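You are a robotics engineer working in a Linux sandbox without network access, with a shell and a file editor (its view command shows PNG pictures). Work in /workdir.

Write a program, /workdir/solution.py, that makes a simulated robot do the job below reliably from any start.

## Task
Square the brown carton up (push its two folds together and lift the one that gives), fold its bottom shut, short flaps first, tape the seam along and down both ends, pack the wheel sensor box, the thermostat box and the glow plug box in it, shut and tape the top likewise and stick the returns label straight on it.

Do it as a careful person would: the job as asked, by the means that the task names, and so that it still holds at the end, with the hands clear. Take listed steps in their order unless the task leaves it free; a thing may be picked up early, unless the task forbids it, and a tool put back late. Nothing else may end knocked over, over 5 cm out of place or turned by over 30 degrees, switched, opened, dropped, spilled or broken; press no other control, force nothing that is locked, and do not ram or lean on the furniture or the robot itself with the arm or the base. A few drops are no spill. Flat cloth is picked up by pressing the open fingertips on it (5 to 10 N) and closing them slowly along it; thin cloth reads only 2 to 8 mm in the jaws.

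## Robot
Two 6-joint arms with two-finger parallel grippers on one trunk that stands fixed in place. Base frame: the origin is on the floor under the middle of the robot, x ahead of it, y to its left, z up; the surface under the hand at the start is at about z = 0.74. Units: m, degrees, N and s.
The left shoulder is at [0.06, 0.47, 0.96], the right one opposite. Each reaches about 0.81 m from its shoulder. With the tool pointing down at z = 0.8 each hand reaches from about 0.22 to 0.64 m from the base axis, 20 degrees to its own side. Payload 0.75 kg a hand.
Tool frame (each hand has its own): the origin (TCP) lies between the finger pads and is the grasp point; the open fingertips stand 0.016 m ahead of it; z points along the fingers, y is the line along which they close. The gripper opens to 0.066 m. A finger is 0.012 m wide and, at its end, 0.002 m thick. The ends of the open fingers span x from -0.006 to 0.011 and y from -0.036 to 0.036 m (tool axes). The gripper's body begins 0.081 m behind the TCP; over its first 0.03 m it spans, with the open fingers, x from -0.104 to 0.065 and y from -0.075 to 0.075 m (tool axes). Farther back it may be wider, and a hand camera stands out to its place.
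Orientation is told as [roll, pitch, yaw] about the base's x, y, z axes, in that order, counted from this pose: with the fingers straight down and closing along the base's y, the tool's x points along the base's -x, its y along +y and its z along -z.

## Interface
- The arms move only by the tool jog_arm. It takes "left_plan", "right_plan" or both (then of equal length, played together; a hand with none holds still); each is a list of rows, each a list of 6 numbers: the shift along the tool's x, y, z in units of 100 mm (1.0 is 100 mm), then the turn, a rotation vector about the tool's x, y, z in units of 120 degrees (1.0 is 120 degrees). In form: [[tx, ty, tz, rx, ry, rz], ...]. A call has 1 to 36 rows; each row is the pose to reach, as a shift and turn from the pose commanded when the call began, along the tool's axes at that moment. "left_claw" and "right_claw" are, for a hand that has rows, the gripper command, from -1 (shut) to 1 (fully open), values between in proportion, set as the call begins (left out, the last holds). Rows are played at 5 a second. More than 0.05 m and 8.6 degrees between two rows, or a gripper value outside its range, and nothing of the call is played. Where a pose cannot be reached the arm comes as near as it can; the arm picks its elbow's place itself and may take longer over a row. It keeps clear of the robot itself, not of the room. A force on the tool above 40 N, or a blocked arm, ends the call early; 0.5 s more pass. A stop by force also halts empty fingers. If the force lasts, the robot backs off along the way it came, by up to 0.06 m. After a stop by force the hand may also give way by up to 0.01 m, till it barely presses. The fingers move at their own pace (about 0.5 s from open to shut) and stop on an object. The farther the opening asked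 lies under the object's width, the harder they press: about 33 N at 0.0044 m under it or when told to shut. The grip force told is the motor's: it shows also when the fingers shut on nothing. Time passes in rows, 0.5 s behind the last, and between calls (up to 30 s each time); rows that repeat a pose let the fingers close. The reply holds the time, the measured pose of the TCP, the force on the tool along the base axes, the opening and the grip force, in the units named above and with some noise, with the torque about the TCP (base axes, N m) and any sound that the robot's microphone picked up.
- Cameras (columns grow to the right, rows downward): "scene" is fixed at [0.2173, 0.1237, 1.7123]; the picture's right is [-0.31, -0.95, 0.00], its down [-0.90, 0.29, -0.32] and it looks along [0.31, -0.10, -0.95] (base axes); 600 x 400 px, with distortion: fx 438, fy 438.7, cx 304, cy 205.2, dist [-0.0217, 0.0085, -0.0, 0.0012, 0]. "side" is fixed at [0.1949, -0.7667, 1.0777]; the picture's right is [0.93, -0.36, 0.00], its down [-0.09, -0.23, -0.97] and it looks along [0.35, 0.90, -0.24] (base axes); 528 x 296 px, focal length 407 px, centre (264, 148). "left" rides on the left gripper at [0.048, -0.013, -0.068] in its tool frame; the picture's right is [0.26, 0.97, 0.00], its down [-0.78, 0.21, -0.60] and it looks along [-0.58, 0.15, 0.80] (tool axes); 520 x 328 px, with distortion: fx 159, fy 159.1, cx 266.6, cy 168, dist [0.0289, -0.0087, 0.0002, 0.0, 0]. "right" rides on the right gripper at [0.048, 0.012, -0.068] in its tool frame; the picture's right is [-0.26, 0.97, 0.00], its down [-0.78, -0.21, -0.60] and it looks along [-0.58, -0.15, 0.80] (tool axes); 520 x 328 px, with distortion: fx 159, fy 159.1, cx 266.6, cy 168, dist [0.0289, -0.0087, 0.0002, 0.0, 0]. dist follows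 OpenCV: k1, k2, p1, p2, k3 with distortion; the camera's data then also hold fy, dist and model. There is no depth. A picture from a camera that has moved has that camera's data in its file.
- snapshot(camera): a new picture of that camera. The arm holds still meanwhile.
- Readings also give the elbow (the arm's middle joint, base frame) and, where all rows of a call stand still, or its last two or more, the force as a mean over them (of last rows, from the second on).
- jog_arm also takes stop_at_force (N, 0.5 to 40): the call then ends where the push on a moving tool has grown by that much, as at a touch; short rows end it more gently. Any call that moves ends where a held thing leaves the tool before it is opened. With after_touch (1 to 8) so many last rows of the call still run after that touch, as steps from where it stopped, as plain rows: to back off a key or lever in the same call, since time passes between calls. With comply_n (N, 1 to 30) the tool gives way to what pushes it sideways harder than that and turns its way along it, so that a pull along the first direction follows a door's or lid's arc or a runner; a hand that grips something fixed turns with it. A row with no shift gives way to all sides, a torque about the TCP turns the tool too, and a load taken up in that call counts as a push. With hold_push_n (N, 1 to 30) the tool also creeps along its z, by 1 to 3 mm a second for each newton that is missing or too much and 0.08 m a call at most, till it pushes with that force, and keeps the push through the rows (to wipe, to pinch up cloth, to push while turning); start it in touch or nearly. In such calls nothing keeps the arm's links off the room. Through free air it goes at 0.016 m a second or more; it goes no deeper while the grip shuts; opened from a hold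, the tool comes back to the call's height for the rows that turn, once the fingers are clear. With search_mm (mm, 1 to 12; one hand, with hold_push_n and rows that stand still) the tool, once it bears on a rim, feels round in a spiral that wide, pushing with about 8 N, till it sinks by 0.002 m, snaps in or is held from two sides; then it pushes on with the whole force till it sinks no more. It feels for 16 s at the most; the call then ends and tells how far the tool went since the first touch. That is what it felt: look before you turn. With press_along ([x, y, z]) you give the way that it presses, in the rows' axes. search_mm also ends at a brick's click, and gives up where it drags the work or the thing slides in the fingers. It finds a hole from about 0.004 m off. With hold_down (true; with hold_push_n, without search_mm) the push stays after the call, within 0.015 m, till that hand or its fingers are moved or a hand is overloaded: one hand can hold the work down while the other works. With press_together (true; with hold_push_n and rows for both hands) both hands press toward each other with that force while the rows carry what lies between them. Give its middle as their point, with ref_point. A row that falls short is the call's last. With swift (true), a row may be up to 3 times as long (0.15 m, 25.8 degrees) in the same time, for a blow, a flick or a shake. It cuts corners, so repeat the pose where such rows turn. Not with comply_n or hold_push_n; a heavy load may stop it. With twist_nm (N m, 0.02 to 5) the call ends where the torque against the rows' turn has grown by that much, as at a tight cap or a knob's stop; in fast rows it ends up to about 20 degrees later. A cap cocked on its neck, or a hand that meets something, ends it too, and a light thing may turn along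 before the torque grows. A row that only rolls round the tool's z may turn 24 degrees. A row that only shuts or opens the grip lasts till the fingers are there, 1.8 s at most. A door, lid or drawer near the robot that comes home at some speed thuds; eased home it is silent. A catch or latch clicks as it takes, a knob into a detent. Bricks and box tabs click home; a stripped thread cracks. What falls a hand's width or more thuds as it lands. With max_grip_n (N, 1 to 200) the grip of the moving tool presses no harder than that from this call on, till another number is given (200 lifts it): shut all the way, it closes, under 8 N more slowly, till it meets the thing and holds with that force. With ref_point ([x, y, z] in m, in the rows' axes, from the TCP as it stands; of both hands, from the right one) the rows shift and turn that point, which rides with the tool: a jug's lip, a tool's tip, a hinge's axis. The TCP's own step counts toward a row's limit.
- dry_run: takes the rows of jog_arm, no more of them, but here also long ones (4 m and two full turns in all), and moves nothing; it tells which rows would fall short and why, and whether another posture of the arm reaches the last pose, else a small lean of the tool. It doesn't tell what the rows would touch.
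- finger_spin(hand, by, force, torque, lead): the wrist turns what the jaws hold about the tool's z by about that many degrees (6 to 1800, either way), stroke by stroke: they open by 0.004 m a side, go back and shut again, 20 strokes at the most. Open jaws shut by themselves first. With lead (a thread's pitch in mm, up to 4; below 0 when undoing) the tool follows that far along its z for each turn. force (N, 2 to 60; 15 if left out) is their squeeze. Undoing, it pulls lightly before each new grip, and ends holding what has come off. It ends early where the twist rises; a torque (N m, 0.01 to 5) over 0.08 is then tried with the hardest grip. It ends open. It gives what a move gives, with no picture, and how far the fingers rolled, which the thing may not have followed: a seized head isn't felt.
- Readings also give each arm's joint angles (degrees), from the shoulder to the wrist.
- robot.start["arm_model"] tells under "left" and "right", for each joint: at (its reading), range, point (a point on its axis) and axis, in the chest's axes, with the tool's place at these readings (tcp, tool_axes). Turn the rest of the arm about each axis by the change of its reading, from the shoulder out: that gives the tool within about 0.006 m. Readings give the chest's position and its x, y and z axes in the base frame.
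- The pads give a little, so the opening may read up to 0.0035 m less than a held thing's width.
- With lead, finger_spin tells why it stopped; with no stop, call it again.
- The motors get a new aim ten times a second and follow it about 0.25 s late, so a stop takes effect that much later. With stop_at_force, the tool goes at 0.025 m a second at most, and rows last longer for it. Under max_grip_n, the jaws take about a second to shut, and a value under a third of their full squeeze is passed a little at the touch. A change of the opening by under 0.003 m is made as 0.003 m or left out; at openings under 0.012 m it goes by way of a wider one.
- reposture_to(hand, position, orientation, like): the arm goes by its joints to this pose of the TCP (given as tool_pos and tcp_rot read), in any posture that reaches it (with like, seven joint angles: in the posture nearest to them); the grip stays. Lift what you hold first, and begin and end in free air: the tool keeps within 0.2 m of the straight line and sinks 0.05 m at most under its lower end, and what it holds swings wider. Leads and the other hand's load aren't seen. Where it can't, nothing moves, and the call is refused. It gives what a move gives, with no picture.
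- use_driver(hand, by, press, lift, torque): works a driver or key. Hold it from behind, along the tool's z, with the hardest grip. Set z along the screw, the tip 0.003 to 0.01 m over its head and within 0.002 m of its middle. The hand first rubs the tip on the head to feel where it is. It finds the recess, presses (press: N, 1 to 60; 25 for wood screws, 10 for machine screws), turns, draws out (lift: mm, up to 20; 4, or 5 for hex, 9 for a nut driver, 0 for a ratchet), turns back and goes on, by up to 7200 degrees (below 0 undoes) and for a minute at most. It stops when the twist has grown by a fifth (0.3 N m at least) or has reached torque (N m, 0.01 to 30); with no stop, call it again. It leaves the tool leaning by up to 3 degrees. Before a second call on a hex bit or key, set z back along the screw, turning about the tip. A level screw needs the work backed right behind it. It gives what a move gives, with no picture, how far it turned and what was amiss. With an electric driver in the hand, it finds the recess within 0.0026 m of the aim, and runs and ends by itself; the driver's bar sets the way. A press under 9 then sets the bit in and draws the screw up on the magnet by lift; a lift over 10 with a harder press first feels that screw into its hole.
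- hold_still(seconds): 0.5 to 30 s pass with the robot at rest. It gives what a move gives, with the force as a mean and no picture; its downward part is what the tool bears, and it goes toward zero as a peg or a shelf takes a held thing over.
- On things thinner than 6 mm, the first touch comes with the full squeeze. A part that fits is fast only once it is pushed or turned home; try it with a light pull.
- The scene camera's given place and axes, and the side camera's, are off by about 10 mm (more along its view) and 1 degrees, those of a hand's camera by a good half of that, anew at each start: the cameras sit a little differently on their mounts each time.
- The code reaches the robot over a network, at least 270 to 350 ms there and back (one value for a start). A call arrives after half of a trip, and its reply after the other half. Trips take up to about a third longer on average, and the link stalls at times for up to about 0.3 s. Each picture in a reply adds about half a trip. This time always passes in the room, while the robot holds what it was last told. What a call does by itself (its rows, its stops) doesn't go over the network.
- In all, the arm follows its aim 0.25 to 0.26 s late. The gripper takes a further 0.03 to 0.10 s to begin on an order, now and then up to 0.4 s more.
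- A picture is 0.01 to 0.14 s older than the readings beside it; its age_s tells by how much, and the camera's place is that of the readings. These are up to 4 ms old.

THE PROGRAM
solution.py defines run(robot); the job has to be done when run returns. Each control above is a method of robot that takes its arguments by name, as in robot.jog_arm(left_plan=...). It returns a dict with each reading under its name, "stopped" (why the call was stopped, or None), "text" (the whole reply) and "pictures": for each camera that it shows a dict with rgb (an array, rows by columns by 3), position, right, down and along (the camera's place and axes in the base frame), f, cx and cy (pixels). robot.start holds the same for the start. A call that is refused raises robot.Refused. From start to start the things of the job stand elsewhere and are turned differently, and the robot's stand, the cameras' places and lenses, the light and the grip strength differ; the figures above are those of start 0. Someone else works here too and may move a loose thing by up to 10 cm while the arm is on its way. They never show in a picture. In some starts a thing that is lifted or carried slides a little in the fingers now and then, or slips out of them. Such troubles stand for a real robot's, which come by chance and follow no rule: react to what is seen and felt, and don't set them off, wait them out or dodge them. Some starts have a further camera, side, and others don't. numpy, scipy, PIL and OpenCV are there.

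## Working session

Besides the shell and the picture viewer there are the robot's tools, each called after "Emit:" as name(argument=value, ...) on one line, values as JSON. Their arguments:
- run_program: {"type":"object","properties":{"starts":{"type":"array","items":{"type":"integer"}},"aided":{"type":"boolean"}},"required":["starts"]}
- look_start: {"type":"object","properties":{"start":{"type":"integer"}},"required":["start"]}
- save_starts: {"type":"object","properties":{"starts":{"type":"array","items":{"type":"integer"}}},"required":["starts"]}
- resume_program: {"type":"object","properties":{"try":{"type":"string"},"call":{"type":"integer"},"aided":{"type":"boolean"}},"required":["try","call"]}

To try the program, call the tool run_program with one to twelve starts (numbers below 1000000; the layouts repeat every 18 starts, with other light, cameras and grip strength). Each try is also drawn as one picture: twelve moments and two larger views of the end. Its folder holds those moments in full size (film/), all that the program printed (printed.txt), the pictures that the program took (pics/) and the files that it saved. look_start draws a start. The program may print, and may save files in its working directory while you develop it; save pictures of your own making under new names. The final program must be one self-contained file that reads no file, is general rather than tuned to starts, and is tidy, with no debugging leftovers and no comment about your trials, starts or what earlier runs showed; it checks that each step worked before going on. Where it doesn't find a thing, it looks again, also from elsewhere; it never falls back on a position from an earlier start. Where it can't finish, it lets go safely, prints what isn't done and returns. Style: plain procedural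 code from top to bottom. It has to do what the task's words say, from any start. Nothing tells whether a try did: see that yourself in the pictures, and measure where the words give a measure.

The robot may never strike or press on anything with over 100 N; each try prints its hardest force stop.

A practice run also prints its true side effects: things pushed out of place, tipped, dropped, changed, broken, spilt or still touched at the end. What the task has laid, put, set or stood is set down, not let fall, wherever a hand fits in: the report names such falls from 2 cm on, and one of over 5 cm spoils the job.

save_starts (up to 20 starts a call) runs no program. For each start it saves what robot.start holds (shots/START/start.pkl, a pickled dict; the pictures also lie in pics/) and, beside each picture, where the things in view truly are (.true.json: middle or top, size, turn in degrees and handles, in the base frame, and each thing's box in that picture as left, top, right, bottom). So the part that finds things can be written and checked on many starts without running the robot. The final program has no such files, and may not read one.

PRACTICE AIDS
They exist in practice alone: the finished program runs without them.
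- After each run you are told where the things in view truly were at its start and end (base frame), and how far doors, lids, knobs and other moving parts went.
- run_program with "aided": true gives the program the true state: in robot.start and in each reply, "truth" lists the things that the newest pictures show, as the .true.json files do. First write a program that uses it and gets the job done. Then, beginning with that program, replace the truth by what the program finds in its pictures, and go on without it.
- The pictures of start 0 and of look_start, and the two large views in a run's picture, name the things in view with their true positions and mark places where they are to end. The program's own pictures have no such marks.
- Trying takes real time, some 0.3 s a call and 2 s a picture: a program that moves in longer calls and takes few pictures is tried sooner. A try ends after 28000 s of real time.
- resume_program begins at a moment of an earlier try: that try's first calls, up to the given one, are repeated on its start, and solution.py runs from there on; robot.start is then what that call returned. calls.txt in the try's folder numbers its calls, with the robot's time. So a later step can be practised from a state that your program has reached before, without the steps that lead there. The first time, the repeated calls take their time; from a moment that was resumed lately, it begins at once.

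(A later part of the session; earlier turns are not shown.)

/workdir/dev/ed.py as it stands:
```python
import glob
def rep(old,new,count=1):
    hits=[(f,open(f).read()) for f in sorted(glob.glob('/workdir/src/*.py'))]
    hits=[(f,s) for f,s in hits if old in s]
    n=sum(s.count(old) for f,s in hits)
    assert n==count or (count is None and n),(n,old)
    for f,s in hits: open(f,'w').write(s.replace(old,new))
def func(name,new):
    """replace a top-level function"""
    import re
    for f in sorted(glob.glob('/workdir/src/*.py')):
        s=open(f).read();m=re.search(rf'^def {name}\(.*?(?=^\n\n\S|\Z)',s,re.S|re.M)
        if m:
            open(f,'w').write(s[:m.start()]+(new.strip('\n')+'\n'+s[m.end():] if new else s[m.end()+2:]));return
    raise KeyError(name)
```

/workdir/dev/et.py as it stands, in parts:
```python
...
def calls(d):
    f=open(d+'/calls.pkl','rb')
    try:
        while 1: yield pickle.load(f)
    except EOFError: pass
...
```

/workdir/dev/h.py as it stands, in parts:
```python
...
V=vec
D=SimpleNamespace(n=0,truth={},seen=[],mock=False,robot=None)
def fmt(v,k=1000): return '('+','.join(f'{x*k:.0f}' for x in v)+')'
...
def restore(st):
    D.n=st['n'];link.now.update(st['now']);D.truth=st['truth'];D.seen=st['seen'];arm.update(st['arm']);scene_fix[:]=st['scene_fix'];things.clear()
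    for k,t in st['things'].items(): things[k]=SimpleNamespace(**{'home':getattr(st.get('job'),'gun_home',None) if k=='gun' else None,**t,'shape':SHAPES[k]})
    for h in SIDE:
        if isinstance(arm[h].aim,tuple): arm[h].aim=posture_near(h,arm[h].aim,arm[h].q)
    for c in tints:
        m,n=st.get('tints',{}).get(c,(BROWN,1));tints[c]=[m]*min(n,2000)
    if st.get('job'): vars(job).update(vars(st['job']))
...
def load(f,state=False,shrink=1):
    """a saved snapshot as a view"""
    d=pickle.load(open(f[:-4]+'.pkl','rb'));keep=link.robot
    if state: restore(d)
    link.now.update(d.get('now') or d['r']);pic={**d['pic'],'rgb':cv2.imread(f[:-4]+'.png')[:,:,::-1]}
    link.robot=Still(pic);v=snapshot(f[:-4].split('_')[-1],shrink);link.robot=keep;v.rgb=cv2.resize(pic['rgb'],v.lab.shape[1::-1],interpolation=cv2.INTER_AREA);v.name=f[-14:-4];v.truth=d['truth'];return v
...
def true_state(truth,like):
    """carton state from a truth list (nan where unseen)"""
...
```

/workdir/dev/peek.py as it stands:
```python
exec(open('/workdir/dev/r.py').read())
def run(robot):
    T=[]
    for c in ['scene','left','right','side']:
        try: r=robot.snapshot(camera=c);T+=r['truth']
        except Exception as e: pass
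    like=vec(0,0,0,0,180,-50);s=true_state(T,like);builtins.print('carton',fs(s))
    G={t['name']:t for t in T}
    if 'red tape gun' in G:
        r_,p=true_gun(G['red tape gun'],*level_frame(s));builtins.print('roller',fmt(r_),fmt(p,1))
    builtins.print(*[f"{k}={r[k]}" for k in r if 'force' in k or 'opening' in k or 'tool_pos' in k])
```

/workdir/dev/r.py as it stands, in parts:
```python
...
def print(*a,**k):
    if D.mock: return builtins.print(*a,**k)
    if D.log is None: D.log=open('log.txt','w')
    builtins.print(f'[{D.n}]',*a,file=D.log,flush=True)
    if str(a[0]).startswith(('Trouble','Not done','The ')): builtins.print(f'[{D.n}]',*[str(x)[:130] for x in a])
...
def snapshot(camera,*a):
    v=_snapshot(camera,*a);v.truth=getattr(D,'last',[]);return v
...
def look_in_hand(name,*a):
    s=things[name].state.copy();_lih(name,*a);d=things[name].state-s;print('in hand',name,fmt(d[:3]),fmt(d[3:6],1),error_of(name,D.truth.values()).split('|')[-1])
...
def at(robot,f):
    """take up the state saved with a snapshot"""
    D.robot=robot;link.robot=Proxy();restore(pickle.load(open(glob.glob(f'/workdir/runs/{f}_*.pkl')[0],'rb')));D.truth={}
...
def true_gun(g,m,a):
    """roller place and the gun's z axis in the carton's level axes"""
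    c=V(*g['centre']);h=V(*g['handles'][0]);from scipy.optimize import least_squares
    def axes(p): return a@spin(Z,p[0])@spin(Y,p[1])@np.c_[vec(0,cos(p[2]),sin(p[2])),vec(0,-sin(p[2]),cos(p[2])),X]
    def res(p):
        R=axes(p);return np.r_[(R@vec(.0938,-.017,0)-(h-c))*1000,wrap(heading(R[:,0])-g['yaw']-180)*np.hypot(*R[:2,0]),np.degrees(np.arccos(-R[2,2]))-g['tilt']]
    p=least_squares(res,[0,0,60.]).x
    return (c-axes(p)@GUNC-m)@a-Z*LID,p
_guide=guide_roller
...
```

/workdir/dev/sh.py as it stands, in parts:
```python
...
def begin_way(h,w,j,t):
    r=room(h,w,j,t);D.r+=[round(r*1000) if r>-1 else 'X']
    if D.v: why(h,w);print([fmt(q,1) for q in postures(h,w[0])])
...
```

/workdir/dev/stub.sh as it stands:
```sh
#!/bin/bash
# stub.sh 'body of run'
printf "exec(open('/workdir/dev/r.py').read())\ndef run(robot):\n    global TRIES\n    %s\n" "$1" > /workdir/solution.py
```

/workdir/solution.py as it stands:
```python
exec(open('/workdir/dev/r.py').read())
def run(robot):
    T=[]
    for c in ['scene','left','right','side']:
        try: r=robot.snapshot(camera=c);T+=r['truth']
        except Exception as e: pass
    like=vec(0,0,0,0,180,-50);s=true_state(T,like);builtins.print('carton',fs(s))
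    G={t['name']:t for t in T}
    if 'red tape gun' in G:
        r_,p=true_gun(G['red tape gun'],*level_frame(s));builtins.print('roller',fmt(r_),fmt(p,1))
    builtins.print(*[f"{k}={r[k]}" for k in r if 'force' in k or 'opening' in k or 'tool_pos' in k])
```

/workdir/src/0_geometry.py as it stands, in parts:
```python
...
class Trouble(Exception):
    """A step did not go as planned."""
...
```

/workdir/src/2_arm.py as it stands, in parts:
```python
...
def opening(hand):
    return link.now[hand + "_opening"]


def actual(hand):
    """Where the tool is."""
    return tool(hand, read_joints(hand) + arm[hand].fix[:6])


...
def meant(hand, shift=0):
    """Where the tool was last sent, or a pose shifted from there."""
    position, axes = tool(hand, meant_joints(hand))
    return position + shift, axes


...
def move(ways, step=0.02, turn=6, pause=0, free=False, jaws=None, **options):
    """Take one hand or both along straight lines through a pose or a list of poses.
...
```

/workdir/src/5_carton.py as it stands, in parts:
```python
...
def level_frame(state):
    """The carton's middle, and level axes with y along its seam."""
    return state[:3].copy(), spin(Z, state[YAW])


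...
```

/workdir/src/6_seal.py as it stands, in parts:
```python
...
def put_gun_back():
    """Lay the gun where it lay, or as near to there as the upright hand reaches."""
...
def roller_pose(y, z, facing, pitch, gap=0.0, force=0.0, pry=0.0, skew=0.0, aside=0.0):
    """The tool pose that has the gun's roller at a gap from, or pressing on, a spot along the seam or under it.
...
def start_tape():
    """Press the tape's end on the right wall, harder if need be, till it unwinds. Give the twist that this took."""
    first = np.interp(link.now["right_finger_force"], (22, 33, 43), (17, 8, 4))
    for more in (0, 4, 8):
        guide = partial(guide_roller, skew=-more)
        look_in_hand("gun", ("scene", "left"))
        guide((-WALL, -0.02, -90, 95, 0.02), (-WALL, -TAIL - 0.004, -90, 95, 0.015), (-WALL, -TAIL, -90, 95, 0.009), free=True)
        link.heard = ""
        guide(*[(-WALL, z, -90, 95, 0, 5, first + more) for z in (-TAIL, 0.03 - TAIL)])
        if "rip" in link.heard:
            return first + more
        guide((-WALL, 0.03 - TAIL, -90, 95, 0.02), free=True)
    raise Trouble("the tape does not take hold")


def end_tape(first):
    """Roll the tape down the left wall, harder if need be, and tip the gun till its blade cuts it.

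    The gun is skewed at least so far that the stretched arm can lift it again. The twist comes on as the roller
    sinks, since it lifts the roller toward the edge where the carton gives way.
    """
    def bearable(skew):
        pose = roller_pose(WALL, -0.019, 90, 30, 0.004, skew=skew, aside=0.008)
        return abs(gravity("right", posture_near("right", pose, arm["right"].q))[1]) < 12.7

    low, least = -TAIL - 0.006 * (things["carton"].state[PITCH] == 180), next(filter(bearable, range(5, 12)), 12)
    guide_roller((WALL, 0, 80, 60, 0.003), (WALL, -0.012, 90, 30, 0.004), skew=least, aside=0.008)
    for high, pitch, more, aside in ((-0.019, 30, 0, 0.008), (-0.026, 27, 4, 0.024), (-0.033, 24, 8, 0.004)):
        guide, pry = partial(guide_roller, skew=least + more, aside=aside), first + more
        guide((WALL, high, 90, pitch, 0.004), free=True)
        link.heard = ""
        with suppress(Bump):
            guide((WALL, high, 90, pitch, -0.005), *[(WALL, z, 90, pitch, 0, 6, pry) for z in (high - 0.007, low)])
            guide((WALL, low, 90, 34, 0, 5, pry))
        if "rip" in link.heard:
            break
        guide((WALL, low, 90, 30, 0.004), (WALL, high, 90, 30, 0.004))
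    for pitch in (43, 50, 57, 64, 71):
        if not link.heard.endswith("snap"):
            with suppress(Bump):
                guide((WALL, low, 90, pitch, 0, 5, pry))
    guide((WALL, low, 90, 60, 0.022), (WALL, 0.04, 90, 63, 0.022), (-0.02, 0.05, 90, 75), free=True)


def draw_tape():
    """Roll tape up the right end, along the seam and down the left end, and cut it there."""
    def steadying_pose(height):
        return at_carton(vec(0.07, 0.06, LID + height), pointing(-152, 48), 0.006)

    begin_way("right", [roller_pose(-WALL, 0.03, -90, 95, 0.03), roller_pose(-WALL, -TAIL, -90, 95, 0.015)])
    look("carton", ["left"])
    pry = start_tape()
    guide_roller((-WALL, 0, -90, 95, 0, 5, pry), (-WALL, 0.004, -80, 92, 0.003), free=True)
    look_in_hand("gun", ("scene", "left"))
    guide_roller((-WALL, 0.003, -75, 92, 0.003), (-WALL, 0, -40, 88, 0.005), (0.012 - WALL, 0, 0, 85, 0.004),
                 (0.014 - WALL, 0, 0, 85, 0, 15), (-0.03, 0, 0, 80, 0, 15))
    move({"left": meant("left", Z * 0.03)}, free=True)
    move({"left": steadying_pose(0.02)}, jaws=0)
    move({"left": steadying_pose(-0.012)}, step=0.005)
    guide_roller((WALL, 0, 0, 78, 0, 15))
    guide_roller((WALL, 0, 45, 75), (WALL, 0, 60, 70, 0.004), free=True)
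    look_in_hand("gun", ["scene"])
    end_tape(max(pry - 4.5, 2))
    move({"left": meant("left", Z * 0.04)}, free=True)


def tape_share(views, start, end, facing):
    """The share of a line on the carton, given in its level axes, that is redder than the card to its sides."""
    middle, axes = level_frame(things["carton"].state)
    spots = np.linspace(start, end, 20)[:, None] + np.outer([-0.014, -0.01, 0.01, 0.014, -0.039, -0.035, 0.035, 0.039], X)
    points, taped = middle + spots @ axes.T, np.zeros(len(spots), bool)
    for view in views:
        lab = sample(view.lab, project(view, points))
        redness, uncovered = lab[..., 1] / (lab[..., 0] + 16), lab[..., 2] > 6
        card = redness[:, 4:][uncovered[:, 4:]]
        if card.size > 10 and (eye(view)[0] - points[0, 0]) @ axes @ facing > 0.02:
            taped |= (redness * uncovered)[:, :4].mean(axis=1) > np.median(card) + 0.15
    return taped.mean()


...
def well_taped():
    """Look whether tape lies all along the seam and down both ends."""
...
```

```bash
cd /workdir && cat > dev/rl.py <<'E'
"""rl.py RUNS: true roller place at the looks in hand, and the hand's lag after the first half of the seam"""
exec(open('/workdir/dev/r.py').read())
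P=builtins.print
for d in sorted(sum((glob.glob(f'/workdir/runs/{r}_*') for r in sys.argv[1:]),[])):
    C=[];f=open(d+'/calls.pkl','rb')
    try:
        while 1: C.append(pickle.load(f))
    except EOFError: pass
    out=[]
    for i,(n,name,st,k,r) in enumerate(C):
        if 'draw_tape' in st and 'start_tape' not in st and 'end_tape' not in st and 'right_plan' in k and os.path.exists(f'{d}/s{n-2:03d}_scene.pkl') and os.path.exists(f'{d}/s{n-3:03d}_right.pkl'):
            s=pickle.load(open(f'{d}/s{n-2:03d}_scene.pkl','rb'));restore(s);T={t['name']:t for t in s['truth']}
            m,a=level_frame(true_state(D.truth.values(),things['carton'].state))
            g=true_gun(D.truth['red tape gun'],m,a)
            j=i
            while 'right_plan' in C[j+1][3]: j+=1
            link.now.update(C[j][4]);m2,a2=level_frame(things['carton'].state)
            out.append(f"{fmt(g[0])} tcp{fmt((actual('right')[0]-m2)@a2)} F{fmt(V(*link.now['right_contact_force'])@a2,1)} M{(V(*link.now['right_moment'])@a2)[0]:.2f} o{opening('right')*1000:.0f}")
    P(d[-12:],*out,sep=' | ')
E
python3 dev/rl.py 126 141 154; cat runs/165_start537/printed.txt; cat runs/164_start537/printed.txt
```

```text
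carton (412,-69,875) 0 179 40 88 92/90/90/90 1/?/-2/14
roller (-4,-127,9) (-5,1,56)

carton (412,-69,875) 0 179 40 88 92/90/90/90 1/?/-2/14
roller (-6,-144,5) (0,1,92)
Traceback (most recent call last):
  File "/workdir/dev/rl.py", line 13, in <module>
    m,a=level_frame(true_state(D.truth.values(),things['carton'].state))
                               ^^^^^^^^^^^^^^
AttributeError: 'list' object has no attribute 'values'
```

```bash
cd /workdir && sed -i "s/true_state(D.truth.values(),/true_state(s['truth'],/; s/g=true_gun(D.truth\['red tape gun'\],m,a)/g=true_gun(T['red tape gun'],m,a) if 'red tape gun' in T and np.isfinite(m).all() else [[0,0,0]]/" dev/rl.py && python3 dev/rl.py 126 141 154
```

```text
126_start303 | (5,-145,2) tcp(8,-32,259) F(-6,-4,4) M-0.05 o22 | (17,-146,4) tcp(10,-32,253) F(-6,-3,5) M-0.06 o22
126_start308 | (5,-143,3) tcp(3,-31,257) F(-7,-3,3) M-0.03 o22 | (6,-142,2) tcp(10,-30,262) F(-7,-3,5) M-0.07 o22
126_start311 | (4,-139,4) tcp(12,-30,261) F(-6,-3,3) M-0.04 o22 | (5,-141,1) tcp(12,-31,262) F(-7,-3,5) M-0.11 o22
126_start312 | (4,-137,6) tcp(8,-29,255) F(-6,-2,3) M-0.05 o22 | (4,-140,4) tcp(9,-33,251) F(-7,-2,3) M-0.00 o22 | (4,-138,3) tcp(10,-34,250) F(-7,-3,6) M-0.08 o22
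126_start313 | (2,-138,6) tcp(4,-32,253) F(-7,-1,-2) M0.09 o22 | (3,-139,4) tcp(9,-33,253) F(-6,-3,6) M-0.08 o22
126_start314 | (0,-144,4) tcp(3,-31,253) F(-2,-1,1) M-0.10 o22 | (6,-145,6) tcp(8,-32,249) F(-5,-3,6) M-0.12 o22
126_start315 | (6,-139,4) tcp(9,-34,257) F(-6,-2,4) M-0.10 o22 | (6,-141,1) tcp(10,-34,256) F(-5,-3,6) M-0.07 o22
126_start316 | (2,-140,4) tcp(8,-33,254) F(-6,-3,4) M-0.13 o22 | (9,-146,5) tcp(10,-32,254) F(-7,-3,6) M-0.03 o22
126_start317 | (5,-140,4) tcp(8,-31,254) F(-7,-3,2) M-0.03 o22 | (-0,-142,4) tcp(8,-31,254) F(-6,-3,5) M-0.08 o22
126_start318 | (3,-144,6) tcp(7,-31,254) F(-7,-2,2) M-0.04 o22 | (9,-142,6) tcp(10,-33,253) F(-7,-3,4) M-0.03 o22
126_start319 | (3,-142,4) tcp(6,-31,255) F(-6,-2,2) M0.06 o22 | (0,-139,2) tcp(8,-33,254) F(-7,-4,5) M-0.05 o22
126_start320 | (6,-139,-2) tcp(7,-34,258) F(-7,-2,3) M-0.04 o22 | (9,-137,-0) tcp(9,-34,258) F(-5,-3,6) M-0.08 o22
141_start512 | (5,-145,4) tcp(5,-32,252) F(-7,-3,5) M-0.10 o22 | (-1,-143,3) tcp(9,-33,252) F(-5,-3,6) M-0.15 o22
141_start518 | (4,-142,5) tcp(5,-30,253) F(-8,-1,2) M0.05 o22 | (2,-146,2) tcp(9,-31,254) F(-7,-3,4) M-0.05 o22
141_start520 | (3,-142,3) tcp(5,-30,254) F(-6,-2,1) M-0.02 o22 | (15,-140,3) tcp(9,-36,255) F(-5,-3,6) M-0.13 o22 | (10,-142,6) tcp(10,-35,255) F(-5,-2,5) M-0.06 o22
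141_start600 | (2,-141,6) tcp(6,-32,250) F(-6,-3,1) M0.05 o22 | (3,-141,5) tcp(1,-32,253) F(-5,-3,3) M-0.06 o22
141_start601 | (1,-138,2) tcp(7,-33,258) F(-7,-2,3) M-0.09 o22 | (3,-140,-1) tcp(7,-34,256) F(-7,-2,4) M0.02 o22
141_start602 | (2,-142,5) tcp(-2,-33,254) F(7,-2,2) M-0.06 o22 | (0,-145,3) tcp(10,-34,252) F(-6,-2,6) M-0.13 o22
141_start603 | (6,-141,4) tcp(9,-35,253) F(-6,-4,3) M-0.06 o22 | (6,-142,7) tcp(11,-34,254) F(-6,-2,5) M-0.03 o22
141_start604 | (9,-142,5) tcp(9,-33,255) F(-7,-2,4) M-0.10 o22 | (8,-141,4) tcp(11,-33,251) F(-6,-4,6) M-0.03 o22
154_start293 | (6,-141,2) tcp(12,-34,260) F(-6,-2,3) M-0.05 o22 | (9,-140,5) tcp(10,-35,252) F(-5,-3,6) M-0.12 o22
154_start294 | (6,-143,3) tcp(6,-28,257) F(-7,-2,-3) M0.09 o22 | (1,-142,3) tcp(9,-33,257) F(-6,-3,4) M-0.07 o22
154_start303 | (-2,-139,3) tcp(-10,-32,265) F(-6,-3,5) M-0.15 o22 | (18,-143,3) tcp(12,-32,254) F(-7,-2,5) M-0.04 o22
154_start518 | (1,-141,4) tcp(4,-31,252) F(-6,-2,3) M-0.01 o22 | (7,-141,3) tcp(9,-32,253) F(-6,-2,6) M-0.05 o22
154_start520 | (1,-141,4) tcp(8,-35,254) F(-5,-3,4) M-0.14 o22 | (-2,-144,3) tcp(9,-34,251) F(-6,-3,5) M-0.05 o22
154_start606 | (0,-142,6) tcp(9,-32,253) F(-7,-3,4) M-0.05 o22 | (11,-143,8) tcp(8,-31,254) F(-6,-3,6) M-0.08 o22
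154_start607 | (19,-141,-3) tcp(6,-32,260) F(-6,-3,7) M-0.24 o22 | (12,-140,1) tcp(9,-33,255) F(-6,-3,5) M-0.05 o22
154_start608 | (9,-143,5) tcp(5,-33,251) F(-6,-3,4) M-0.04 o22 | (10,-142,5) tcp(10,-33,252) F(-7,-4,5) M-0.04 o22
154_start609 | (2,-145,5) tcp(9,-32,256) F(-6,-2,4) M-0.14 o22 | (0,-149,4) tcp(9,-29,252) F(-5,-2,5) M-0.07 o22
154_start610 | (0,-143,3) tcp(8,-33,253) F(-5,-2,4) M-0.10 o22 | (5,-144,3) tcp(10,-33,251) F(-7,-2,4) M-0.07 o22
```

```bash
cd /workdir && sed -i 's/^    builtins.print(\*\[f"{k}={r\[k\]}" for k in r if/    r=robot.start;builtins.print(*[f"{k}={r[k]}" for k in r if "moment" in k or "rot" in k or/' dev/peek.py && cp dev/peek.py solution.py && grep -n "in hand gun" runs/154_start609/log.txt runs/154_start607/log.txt runs/126_start320/log.txt | cut -c1-150
```

```text
runs/154_start609/log.txt:152:[184] in hand gun (3,-0,3) (-0,1,0)  true-est (-8,-9,-3) yaw 4 tilt 91
runs/154_start609/log.txt:157:[191] in hand gun (2,-0,3) (-0,1,0)  true-est (-7,-9,-2) yaw -11 tilt 91
runs/154_start609/log.txt:165:[200] in hand gun (0,-0,-7) (0,-3,0)  true-est (-5,-9,1) yaw 0 tilt 87
runs/154_start609/log.txt:381:[429] in hand gun (0,-0,-3) (-0,-1,0)  true-est (-7,-8,-3) yaw -0 tilt 89
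runs/154_start609/log.txt:386:[436] in hand gun (1,-0,4) (-0,1,0)  true-est (-7,-9,-1) yaw -22 tilt 91
runs/154_start609/log.txt:394:[445] in hand gun (-1,0,-9) (-0,-4,-0)  true-est (-4,-8,2) yaw 2 tilt 88
runs/154_start607/log.txt:161:[196] in hand gun (0,0,2) (-0,-0,-0)  true-est (-5,-3,-4) yaw 3 tilt 89
runs/154_start607/log.txt:166:[203] in hand gun (4,-0,15) (0,5,360)  true-est (-4,-4,-7) yaw -5 tilt 96
runs/154_start607/log.txt:174:[212] in hand gun (5,-0,-9) (0,-2,0)  true-est (-2,-4,0) yaw -3 tilt 87
runs/154_start607/log.txt:419:[469] in hand gun (-1,-0,3) (-0,1,0)  true-est (-5,-3,-2) yaw -3 tilt 91
runs/154_start607/log.txt:424:[476] in hand gun (6,-0,10) (0,3,-0)  true-est (-3,-3,-0) yaw -7 tilt 94
runs/154_start607/log.txt:432:[485] in hand gun (-1,-0,-13) (-0,-4,360)  true-est (-2,-2,1) yaw 4 tilt 88
runs/126_start320/log.txt:132:[162] in hand gun (-3,0,5) (0,1,-0)  true-est (-1,-3,-1) yaw 6 tilt 90
runs/126_start320/log.txt:136:[168] in hand gun (12,-0,7) (-0,3,360)  true-est (1,-3,0) yaw 1 tilt 93
runs/126_start320/log.txt:143:[176] in hand gun (0,0,-9) (-0,-3,0)  true-est (1,-1,-1) yaw -1 tilt 87
runs/126_start320/log.txt:364:[411] in hand gun (1,0,3) (0,1,-0)  true-est (-1,-2,-1) yaw 3 tilt 91
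runs/126_start320/log.txt:368:[417] in hand gun (7,-0,8) (0,3,360)  true-est (1,-3,-1) yaw 5 tilt 93
runs/126_start320/log.txt:375:[425] in hand gun (-0,0,-10) (-0,-3,0)  true-est (0,-2,-1) yaw -2 tilt 87
```

Emit:
resume_program(try="163_start537", call=191, aided=true)

```text
start 537: the program ran to its end; ended at 530 s after 4 calls; force stops 0; side effects: returns carton back bottom is still touched; returns carton front bottom is still touched; returns gun is still touched; picture: runs/166_start537/film.png
truly, at the start (base frame, m): wheel sensor box middle [0.404, 0.362, 0.758], turned 173.0 degrees; brown carton inside top [0.435, 0.065, 0.828], turned -90.0 degrees; thermostat box middle [0.462, 0.237, 0.76], turned 87.0 degrees; glow plug box middle [0.627, 0.277, 0.754], turned -83.0 degrees; returns label middle [0.405, -0.33, 0.815], turned -90.0 degrees; brown carton left bottom flap middle [0.39, 0.1, 0.749], turned to 0.0 degrees (shut 90.0, open 0.0); brown carton back bottom flap middle [0.386, -0.105, 0.752], turned to 0.0 degrees (shut 90.0, open 0.0); brown carton front bottom flap middle [0.386, 0.065, 0.742], turned to 0.0 degrees (shut 90.0, open 0.0); brown carton left wall middle [0.48, 0.1, 0.749], turned to 2.0 degrees (shut 90.0, open 0.0); brown carton back wall middle [0.48, -0.105, 0.752], turned to 178.0 degrees (shut 90.0, open 0.0); brown carton left top flap middle [0.57, 0.1, 0.749], turned to 0.0 degrees (shut 90.0, open 0.0); brown carton back top flap middle [0.574, -0.105, 0.752], turned to 0.0 degrees (shut 90.0, open 0.0); brown carton front top flap middle [0.574, 0.065, 0.742], turned to 0.0 degrees (shut 90.0, open 0.0); brown carton right top flap middle [0.57, -0.14, 0.745], turned to -0.0 degrees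 (shut 90.0, open 0.0); label feeder middle [0.431, -0.33, 0.777], turned -90.0 degrees
truly, at the end (base frame, m): brown carton middle [0.344, -0.123, 0.874], turned -50.0 degrees; wheel sensor box middle [0.404, 0.371, 0.758], turned -178.0 degrees; brown carton inside top [0.41, -0.067, 0.92], turned -50.0 degrees; thermostat box middle [0.458, 0.308, 0.76], turned 89.0 degrees; glow plug box middle [0.63, 0.304, 0.754], turned -90.0 degrees; returns label middle [0.405, -0.33, 0.815], turned -90.0 degrees; brown carton left bottom flap middle [0.36, -0.009, 0.921], turned to 91.8 degrees (shut 90.0, open 0.0); red tape gun middle [0.471, -0.137, 1.08], turned -56.0 degrees; brown carton left wall middle [0.334, 0.025, 0.875], turned to 88.4 degrees (shut 90.0, open 0.0); brown carton back bottom flap middle [0.446, -0.043, 0.926], turned to 90.3 degrees (shut 90.0, open 0.0); brown carton front bottom flap middle [0.376, -0.095, 0.925], turned to 90.3 degrees (shut 90.0, open 0.0); brown carton back wall middle [0.48, -0.015, 0.876], turned to 91.6 degrees (shut 90.0, open 0.0); brown carton right bottom flap middle [0.462, -0.129, 0.922], turned to 90.0 degrees (shut 90.0, open 0.0); brown carton left top flap middle [0.335, 0.025, 0.785], turned to 1.3 degrees (shut 90.0, open 0.0); brown carton back top flap middle [0.482, -0.013, 0.783], turned to -2.2 degrees (shut 90.0, open 0.0); brown carton front top flap middle [0.352, -0.115, 0.782], turned to 13.8 degrees (shut 90.0, open 0.0)
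truly, parts that move: brown carton left bottom flap turns from 90 (shut) to 0 (open) degrees: 0 at the start, 0 to 91.8 on the way, 91.8 at the end; brown carton back bottom flap turns from 90 (shut) to 0 (open) degrees: 0 at the start, 0 to 90.3 on the way, 90.3 at the end; brown carton front bottom flap turns from 90 (shut) to 0 (open) degrees: 0 at the start, 0 to 90.3 on the way, 90.3 at the end; brown carton left wall turns from 90 (shut) to 0 (open) degrees: 2 at the start, 2 to 88.4 on the way, 88.4 at the end; brown carton back wall turns from 90 (shut) to 0 (open) degrees: 178 at the start, 91.6 to 178 on the way, 91.6 at the end; brown carton left top flap turns from 90 (shut) to 0 (open) degrees: 0 at the start, 0 to 1.3 on the way, 1.3 at the end; brown carton back top flap turns from 90 (shut) to 0 (open) degrees: 0 at the start, -2.2 to 0 on the way, -2.2 at the end; brown carton front top flap turns from 90 (shut) to 0 (open) degrees: 0 at the start, 0 to 13.8 on the way, 13.8 at the end
carton (412,-69,875) 0 179 40 88 92/90/90/90 1/?/-2/14
roller (-4,-127,9) (-5,1,56)
left_tool_pos=[0.3768, 0.0012, 0.9434] left_tcp_rot=[-3.5, -40.1, -45.2] left_contact_force=[0.7, 3.4, 12.2] left_moment=[-0.01, -0.24, 0.0] left_opening=0.0486 left_finger_force=0.3 right_tool_pos=[0.4305, -0.1023, 1.1056] right_tcp_rot=[-118.6, -73.8, 160.4] right_contact_force=[-0.6, -8.9, -0.2] right_moment=[-1.01, -0.23, -0.22] right_opening=0.0276 right_finger_force=25.9
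```

```bash
cd /workdir && python3 - <<'E'
import sys;sys.path.insert(0,'/workdir/dev')
from ed import *
rep('''    look_in_hand("gun", ("scene", "left"))
    guide_roller((-WALL, 0.003, -75, 92, 0.003), (-WALL, 0, -40, 88, 0.005), (0.012 - WALL, 0, 0, 85, 0.004),
                 (0.014 - WALL, 0, 0, 85, 0, 15), (-0.03, 0, 0, 80, 0, 15))
''','''    tape_over_edge()
''')
rep('''def end_tape(first):''','''def tape_over_edge():
    """Lift the roller over the right edge and roll it toward the left hand. A twist on the wrist tells that it has caught."""
    for landing in (0.022 - WALL, 0.032 - WALL, 0.042 - WALL):
        look_in_hand("gun", ("scene", "left"))
        guide_roller((-WALL, 0, -40, 88, 0.007), (landing, 0, 0, 85, 0.006), (landing + 0.002, 0, 0, 85, 0, 15),
                     (-0.03, 0, 0, 80, 0, 15))
        if vec(*link.now["right_moment"]) @ level_frame(things["carton"].state)[1][:, 0] > -0.45:
            return
        guide_roller((0.02 - WALL, 0, 0, 85, 0, 10), (0.012 - WALL, 0, 0, 85, 0.01), free=True)
    raise Trouble("the roller catches on the edge of the flaps")


def end_tape(first):''')
E
cat > dev/edge.py <<'E'
exec(open('/workdir/dev/r.py').read())
import inspect
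def roller_now(tag):
    link.robot.snapshot(camera='scene');T={t['name']:t for t in D.last}
    if 'red tape gun' in T:
        r,p=true_gun(T['red tape gun'],*level_frame(true_state(D.last,things['carton'].state)))
        builtins.print(tag,fmt(r),fmt(p,1),f"M={vec(*link.now['right_moment'])@level_frame(things['carton'].state)[1][:,0]:.2f} o={opening('right')*1000:.0f}",link.heard[-20:]);link.heard=''
def edge(robot,f,short=0,split=False,finish=False):
    global guide_roller
    at(robot,f);g0=guide_roller;n=[0]
    def g(*stops,**k):
        if len(stops)==4:
            n[0]+=1
            if n[0]==1: stops=[stops[0],*[(s[0]-short,*s[1:]) for s in stops[1:3]],stops[3]]
        for part in [[s] for s in stops] if split else [stops]:
            _guide(*part,**k);roller_now(fmt([part[-1][0]]))
    guide_roller=g
    tape_over_edge()
    guide_roller=g0
    if finish:
        src=open('/workdir/src/6_seal.py').read();a=src.index('def draw_tape');b=src.index('    begin_way("right", [roller_pose(-WALL');c=src.index('    move({"left": meant("left", Z * 0.03)}');d=src.index('def tape_share')
        exec(src[a:b]+f'    pry={np.interp(link.now["right_finger_force"], (22, 33, 43), (17, 8, 4))}\n'+src[c:d],globals());draw_tape();put_gun_back();builtins.print('well taped',well_taped(),D.shares)
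E
printf "exec(open('/workdir/dev/edge.py').read())\ndef run(robot): edge(robot,'154_start609/s436',0,True,True)\n" > solution.py
```

```text
(no output)
```

Emit:
resume_program(try="154_start609", call=436, aided=true)

```text
start 609: the program ran to its end; ended at 1220 s after 44 calls; force stops 0; side effects: none; picture: runs/167_start609/film.png
truly, at the start (base frame, m): wheel sensor box middle [0.404, 0.362, 0.758], turned 173.0 degrees; brown carton inside top [0.435, 0.065, 0.828], turned -90.0 degrees; thermostat box middle [0.462, 0.237, 0.76], turned 87.0 degrees; glow plug box middle [0.627, 0.277, 0.754], turned -83.0 degrees; returns label middle [0.405, -0.33, 0.815], turned -90.0 degrees; brown carton left bottom flap middle [0.39, 0.1, 0.749], turned to 0.0 degrees (shut 90.0, open 0.0); brown carton front bottom flap middle [0.386, 0.065, 0.742], turned to 0.0 degrees (shut 90.0, open 0.0); brown carton left wall middle [0.48, 0.1, 0.749], turned to 2.0 degrees (shut 90.0, open 0.0); brown carton back bottom flap middle [0.386, -0.105, 0.752], turned to 0.0 degrees (shut 90.0, open 0.0); brown carton right bottom flap middle [0.39, -0.14, 0.745], turned to -0.0 degrees (shut 90.0, open 0.0); brown carton left top flap middle [0.57, 0.1, 0.749], turned to 0.0 degrees (shut 90.0, open 0.0); brown carton front top flap middle [0.574, 0.065, 0.742], turned to 0.0 degrees (shut 90.0, open 0.0); brown carton back wall middle [0.48, -0.105, 0.752], turned to 178.0 degrees (shut 90.0, open 0.0); brown carton back top flap middle [0.574, -0.105, 0.752], turned to 0.0 degrees (shut 90.0, open 0.0); label feeder middle [0.431, -0.33, 0.777], turned -90.0 degrees
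truly, at the end (base frame, m): brown carton middle [0.489, 0.002, 0.792], turned -51.0 degrees; wheel sensor box middle [0.382, -0.093, 0.765], turned 131.0 degrees; brown carton inside top [0.422, -0.054, 0.748], turned -51.0 degrees; thermostat box middle [0.467, -0.025, 0.765], turned -52.0 degrees; glow plug box middle [0.425, -0.06, 0.761], turned -52.0 degrees; returns label middle [0.405, -0.33, 0.815], turned -90.0 degrees; brown carton right wall middle [0.501, -0.15, 0.792], turned to 88.0 degrees (shut 90.0, open 0.0); brown carton left wall middle [0.347, 0.038, 0.792], turned to 88.0 degrees (shut 90.0, open 0.0); brown carton right top flap middle [0.473, -0.117, 0.839], turned to 90.0 degrees (shut 90.0, open 0.0); brown carton left top flap middle [0.375, 0.006, 0.837], turned to 92.9 degrees (shut 90.0, open 0.0); brown carton right bottom flap middle [0.473, -0.117, 0.745], turned to 89.7 degrees (shut 90.0, open 0.0); brown carton left bottom flap middle [0.375, 0.006, 0.745], turned to 89.7 degrees (shut 90.0, open 0.0); brown carton back top flap middle [0.392, -0.086, 0.843], turned to 90.2 degrees (shut 90.0, open 0.0); brown carton front top flap middle [0.456, -0.026, 0.843], turned to 90.2 degrees (shut 90.0, open 0.0); brown carton back wall middle [0.359, -0.113, 0.792], turned to 92.0 degrees (shut 90.0, open 0.0); label feeder middle [0.431, -0.33, 0.777], turned -90.0 degrees
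truly, parts that move: brown carton left bottom flap turns from 90 (shut) to 0 (open) degrees: 0 at the start, -1 to 152.2 on the way, 89.7 at the end; brown carton front bottom flap turns from 90 (shut) to 0 (open) degrees: 0 at the start, -0.4 to 90.3 on the way, 90 at the end; brown carton left wall turns from 90 (shut) to 0 (open) degrees: 2 at the start, 2 to 135 on the way, 88 at the end; brown carton back bottom flap turns from 90 (shut) to 0 (open) degrees: 0 at the start, 0 to 90.3 on the way, 90 at the end; brown carton right bottom flap turns from 90 (shut) to 0 (open) degrees: -0 at the start, -1 to 146.3 on the way, 89.7 at the end; brown carton left top flap turns from 90 (shut) to 0 (open) degrees: 0 at the start, -0.3 to 152.5 on the way, 92.9 at the end; brown carton front top flap turns from 90 (shut) to 0 (open) degrees: 0 at the start, -0.9 to 90.3 on the way, 90.2 at the end; brown carton back wall turns from 90 (shut) to 0 (open) degrees: 178 at the start, 45.1 to 178 on the way, 92 at the end
(-124) (-2,-138,10) (2,-0,87) M=0.08 o=22 
(-102) (-2,-103,14) (3,-0,85) M=0.09 o=22 
(-100) (2,-103,13) (1,-1,84) M=0.12 o=22 heard: rip
(-30) (0,-32,13) (-2,-0,80) M=-0.03 o=22 heard: rip, rip
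well taped True [np.float64(1.0), np.float64(1.0), np.float64(1.0)]
```

```bash
cd /workdir && printf "exec(open('/workdir/dev/edge.py').read())\ndef run(robot): edge(robot,'154_start609/s436',0.018,False,True)\n" > solution.py
```

```text
(no output)
```

Emit:
resume_program(try="154_start609", call=436, aided=true)

```text
start 609: the program ran to its end; ended at 1216 s after 38 calls; force stops 0; side effects: none; picture: runs/168_start609/film.png
truly, at the start (base frame, m): wheel sensor box middle [0.404, 0.362, 0.758], turned 173.0 degrees; brown carton inside top [0.435, 0.065, 0.828], turned -90.0 degrees; thermostat box middle [0.462, 0.237, 0.76], turned 87.0 degrees; glow plug box middle [0.627, 0.277, 0.754], turned -83.0 degrees; returns label middle [0.405, -0.33, 0.815], turned -90.0 degrees; brown carton left bottom flap middle [0.39, 0.1, 0.749], turned to 0.0 degrees (shut 90.0, open 0.0); brown carton front bottom flap middle [0.386, 0.065, 0.742], turned to 0.0 degrees (shut 90.0, open 0.0); brown carton left wall middle [0.48, 0.1, 0.749], turned to 2.0 degrees (shut 90.0, open 0.0); brown carton back bottom flap middle [0.386, -0.105, 0.752], turned to 0.0 degrees (shut 90.0, open 0.0); brown carton right bottom flap middle [0.39, -0.14, 0.745], turned to -0.0 degrees (shut 90.0, open 0.0); brown carton left top flap middle [0.57, 0.1, 0.749], turned to 0.0 degrees (shut 90.0, open 0.0); brown carton front top flap middle [0.574, 0.065, 0.742], turned to 0.0 degrees (shut 90.0, open 0.0); brown carton back wall middle [0.48, -0.105, 0.752], turned to 178.0 degrees (shut 90.0, open 0.0); brown carton back top flap middle [0.574, -0.105, 0.752], turned to 0.0 degrees (shut 90.0, open 0.0); label feeder middle [0.431, -0.33, 0.777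], turned -90.0 degrees
truly, at the end (base frame, m): brown carton middle [0.489, 0.001, 0.792], turned -51.0 degrees; returns label middle [0.405, -0.33, 0.815], turned -90.0 degrees; brown carton right wall middle [0.5, -0.15, 0.792], turned to 88.0 degrees (shut 90.0, open 0.0); brown carton left wall middle [0.347, 0.039, 0.792], turned to 88.0 degrees (shut 90.0, open 0.0); brown carton right top flap middle [0.472, -0.118, 0.839], turned to 90.0 degrees (shut 90.0, open 0.0); brown carton left top flap middle [0.375, 0.006, 0.837], turned to 92.9 degrees (shut 90.0, open 0.0); brown carton back top flap middle [0.391, -0.085, 0.843], turned to 90.2 degrees (shut 90.0, open 0.0); brown carton front top flap middle [0.456, -0.026, 0.843], turned to 90.2 degrees (shut 90.0, open 0.0); brown carton back wall middle [0.358, -0.112, 0.792], turned to 92.0 degrees (shut 90.0, open 0.0); label feeder middle [0.431, -0.33, 0.777], turned -90.0 degrees; red tape gun middle [0.627, -0.421, 0.769], turned -97.0 degrees; carton leaflet middle [0.849, -0.04, 0.873], turned -90.0 degrees
truly, parts that move: brown carton left bottom flap turns from 90 (shut) to 0 (open) degrees: 0 at the start, 0 to 0 on the way, 0 at the end; brown carton front bottom flap turns from 90 (shut) to 0 (open) degrees: 0 at the start, 0 to 0 on the way, 0 at the end; brown carton left wall turns from 90 (shut) to 0 (open) degrees: 2 at the start, 2 to 88 on the way, 88 at the end; brown carton back bottom flap turns from 90 (shut) to 0 (open) degrees: 0 at the start, 0 to 0 on the way, 0 at the end; brown carton right bottom flap turns from 90 (shut) to 0 (open) degrees: -0 at the start, -0 to -0 on the way, -0 at the end; brown carton left top flap turns from 90 (shut) to 0 (open) degrees: 0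 at the start, 0 to 92.9 on the way, 92.9 at the end; brown carton front top flap turns from 90 (shut) to 0 (open) degrees: 0 at the start, 0 to 90.3 on the way, 90.2 at the end; brown carton back wall turns from 90 (shut) to 0 (open) degrees: 178 at the start, 92 to 178 on the way, 92 at the end
(-30) (3,-32,13) (-0,-1,80) M=-0.05 o=22 heard: rip, rip, rip
well taped True [np.float64(1.0), np.float64(1.0), np.float64(1.0)]
```

```bash
cd /workdir && printf "exec(open('/workdir/dev/edge.py').read())\ndef run(robot): edge(robot,'154_start609/s436',0.028,False,True)\n" > solution.py
```

```text
(no output)
```

Emit:
resume_program(try="154_start609", call=436, aided=true)

```text
start 609: the program ran to its end; ended at 1219 s after 38 calls; force stops 0; side effects: none; picture: runs/169_start609/film.png
truly, at the start (base frame, m): wheel sensor box middle [0.404, 0.362, 0.758], turned 173.0 degrees; brown carton inside top [0.435, 0.065, 0.828], turned -90.0 degrees; thermostat box middle [0.462, 0.237, 0.76], turned 87.0 degrees; glow plug box middle [0.627, 0.277, 0.754], turned -83.0 degrees; returns label middle [0.405, -0.33, 0.815], turned -90.0 degrees; brown carton left bottom flap middle [0.39, 0.1, 0.749], turned to 0.0 degrees (shut 90.0, open 0.0); brown carton front bottom flap middle [0.386, 0.065, 0.742], turned to 0.0 degrees (shut 90.0, open 0.0); brown carton left wall middle [0.48, 0.1, 0.749], turned to 2.0 degrees (shut 90.0, open 0.0); brown carton back bottom flap middle [0.386, -0.105, 0.752], turned to 0.0 degrees (shut 90.0, open 0.0); brown carton right bottom flap middle [0.39, -0.14, 0.745], turned to -0.0 degrees (shut 90.0, open 0.0); brown carton left top flap middle [0.57, 0.1, 0.749], turned to 0.0 degrees (shut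 90.0, open 0.0); brown carton front top flap middle [0.574, 0.065, 0.742], turned to 0.0 degrees (shut 90.0, open 0.0); brown carton back wall middle [0.48, -0.105, 0.752], turned to 178.0 degrees (shut 90.0, open 0.0); brown carton back top flap middle [0.574, -0.105, 0.752], turned to 0.0 degrees (shut 90.0, open 0.0); label feeder middle [0.431, -0.33, 0.777], turned -90.0 degrees
truly, at the end (base frame, m): brown carton middle [0.489, 0.002, 0.792], turned -51.0 degrees; returns label middle [0.405, -0.33, 0.815], turned -90.0 degrees; brown carton right wall middle [0.5, -0.15, 0.792], turned to 88.0 degrees (shut 90.0, open 0.0); brown carton left wall middle [0.346, 0.039, 0.792], turned to 88.0 degrees (shut 90.0, open 0.0); brown carton right top flap middle [0.472, -0.117, 0.839], turned to 90.0 degrees (shut 90.0, open 0.0); brown carton left top flap middle [0.375, 0.007, 0.837], turned to 92.9 degrees (shut 90.0, open 0.0); brown carton back top flap middle [0.391, -0.085, 0.843], turned to 90.2 degrees (shut 90.0, open 0.0); brown carton front top flap middle [0.455, -0.026, 0.843], turned to 90.3 degrees (shut 90.0, open 0.0); brown carton back wall middle [0.358, -0.112, 0.792], turned to 92.0 degrees (shut 90.0, open 0.0); label feeder middle [0.431, -0.33, 0.777], turned -90.0 degrees; red tape gun middle [0.626, -0.422, 0.769], turned -97.0 degrees; carton leaflet middle [0.849, -0.04, 0.873], turned -90.0 degrees
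truly, parts that move: brown carton left bottom flap turns from 90 (shut) to 0 (open) degrees: 0 at the start, 0 to 0 on the way, 0 at the end; brown carton front bottom flap turns from 90 (shut) to 0 (open) degrees: 0 at the start, 0 to 0 on the way, 0 at the end; brown carton left wall turns from 90 (shut) to 0 (open) degrees: 2 at the start, 2 to 88 on the way, 88 at the end; brown carton back bottom flap turns from 90 (shut) to 0 (open) degrees: 0 at the start, 0 to 0 on the way, 0 at the end; brown carton right bottom flap turns from 90 (shut) to 0 (open) degrees: -0 at the start, -0 to -0 on the way, -0 at the end; brown carton left top flap turns from 90 (shut) to 0 (open) degrees: 0 at the start, 0 to 92.9 on the way, 92.9 at the end; brown carton front top flap turns from 90 (shut) to 0 (open) degrees: 0 at the start, 0 to 90.3 on the way, 90.3 at the end; brown carton back wall turns from 90 (shut) to 0 (open) degrees: 178 at the start, 92 to 178 on the way, 92 at the end
(-30) (9,-78,14) (5,-2,66) M=-0.28 o=25 heard: rip, rip
well taped True [np.float64(1.0), np.float64(1.0), np.float64(1.0)]
```

```bash
cd /workdir && dev/stub.sh 'go(robot,last=1)'
```

```text
(no output)
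```

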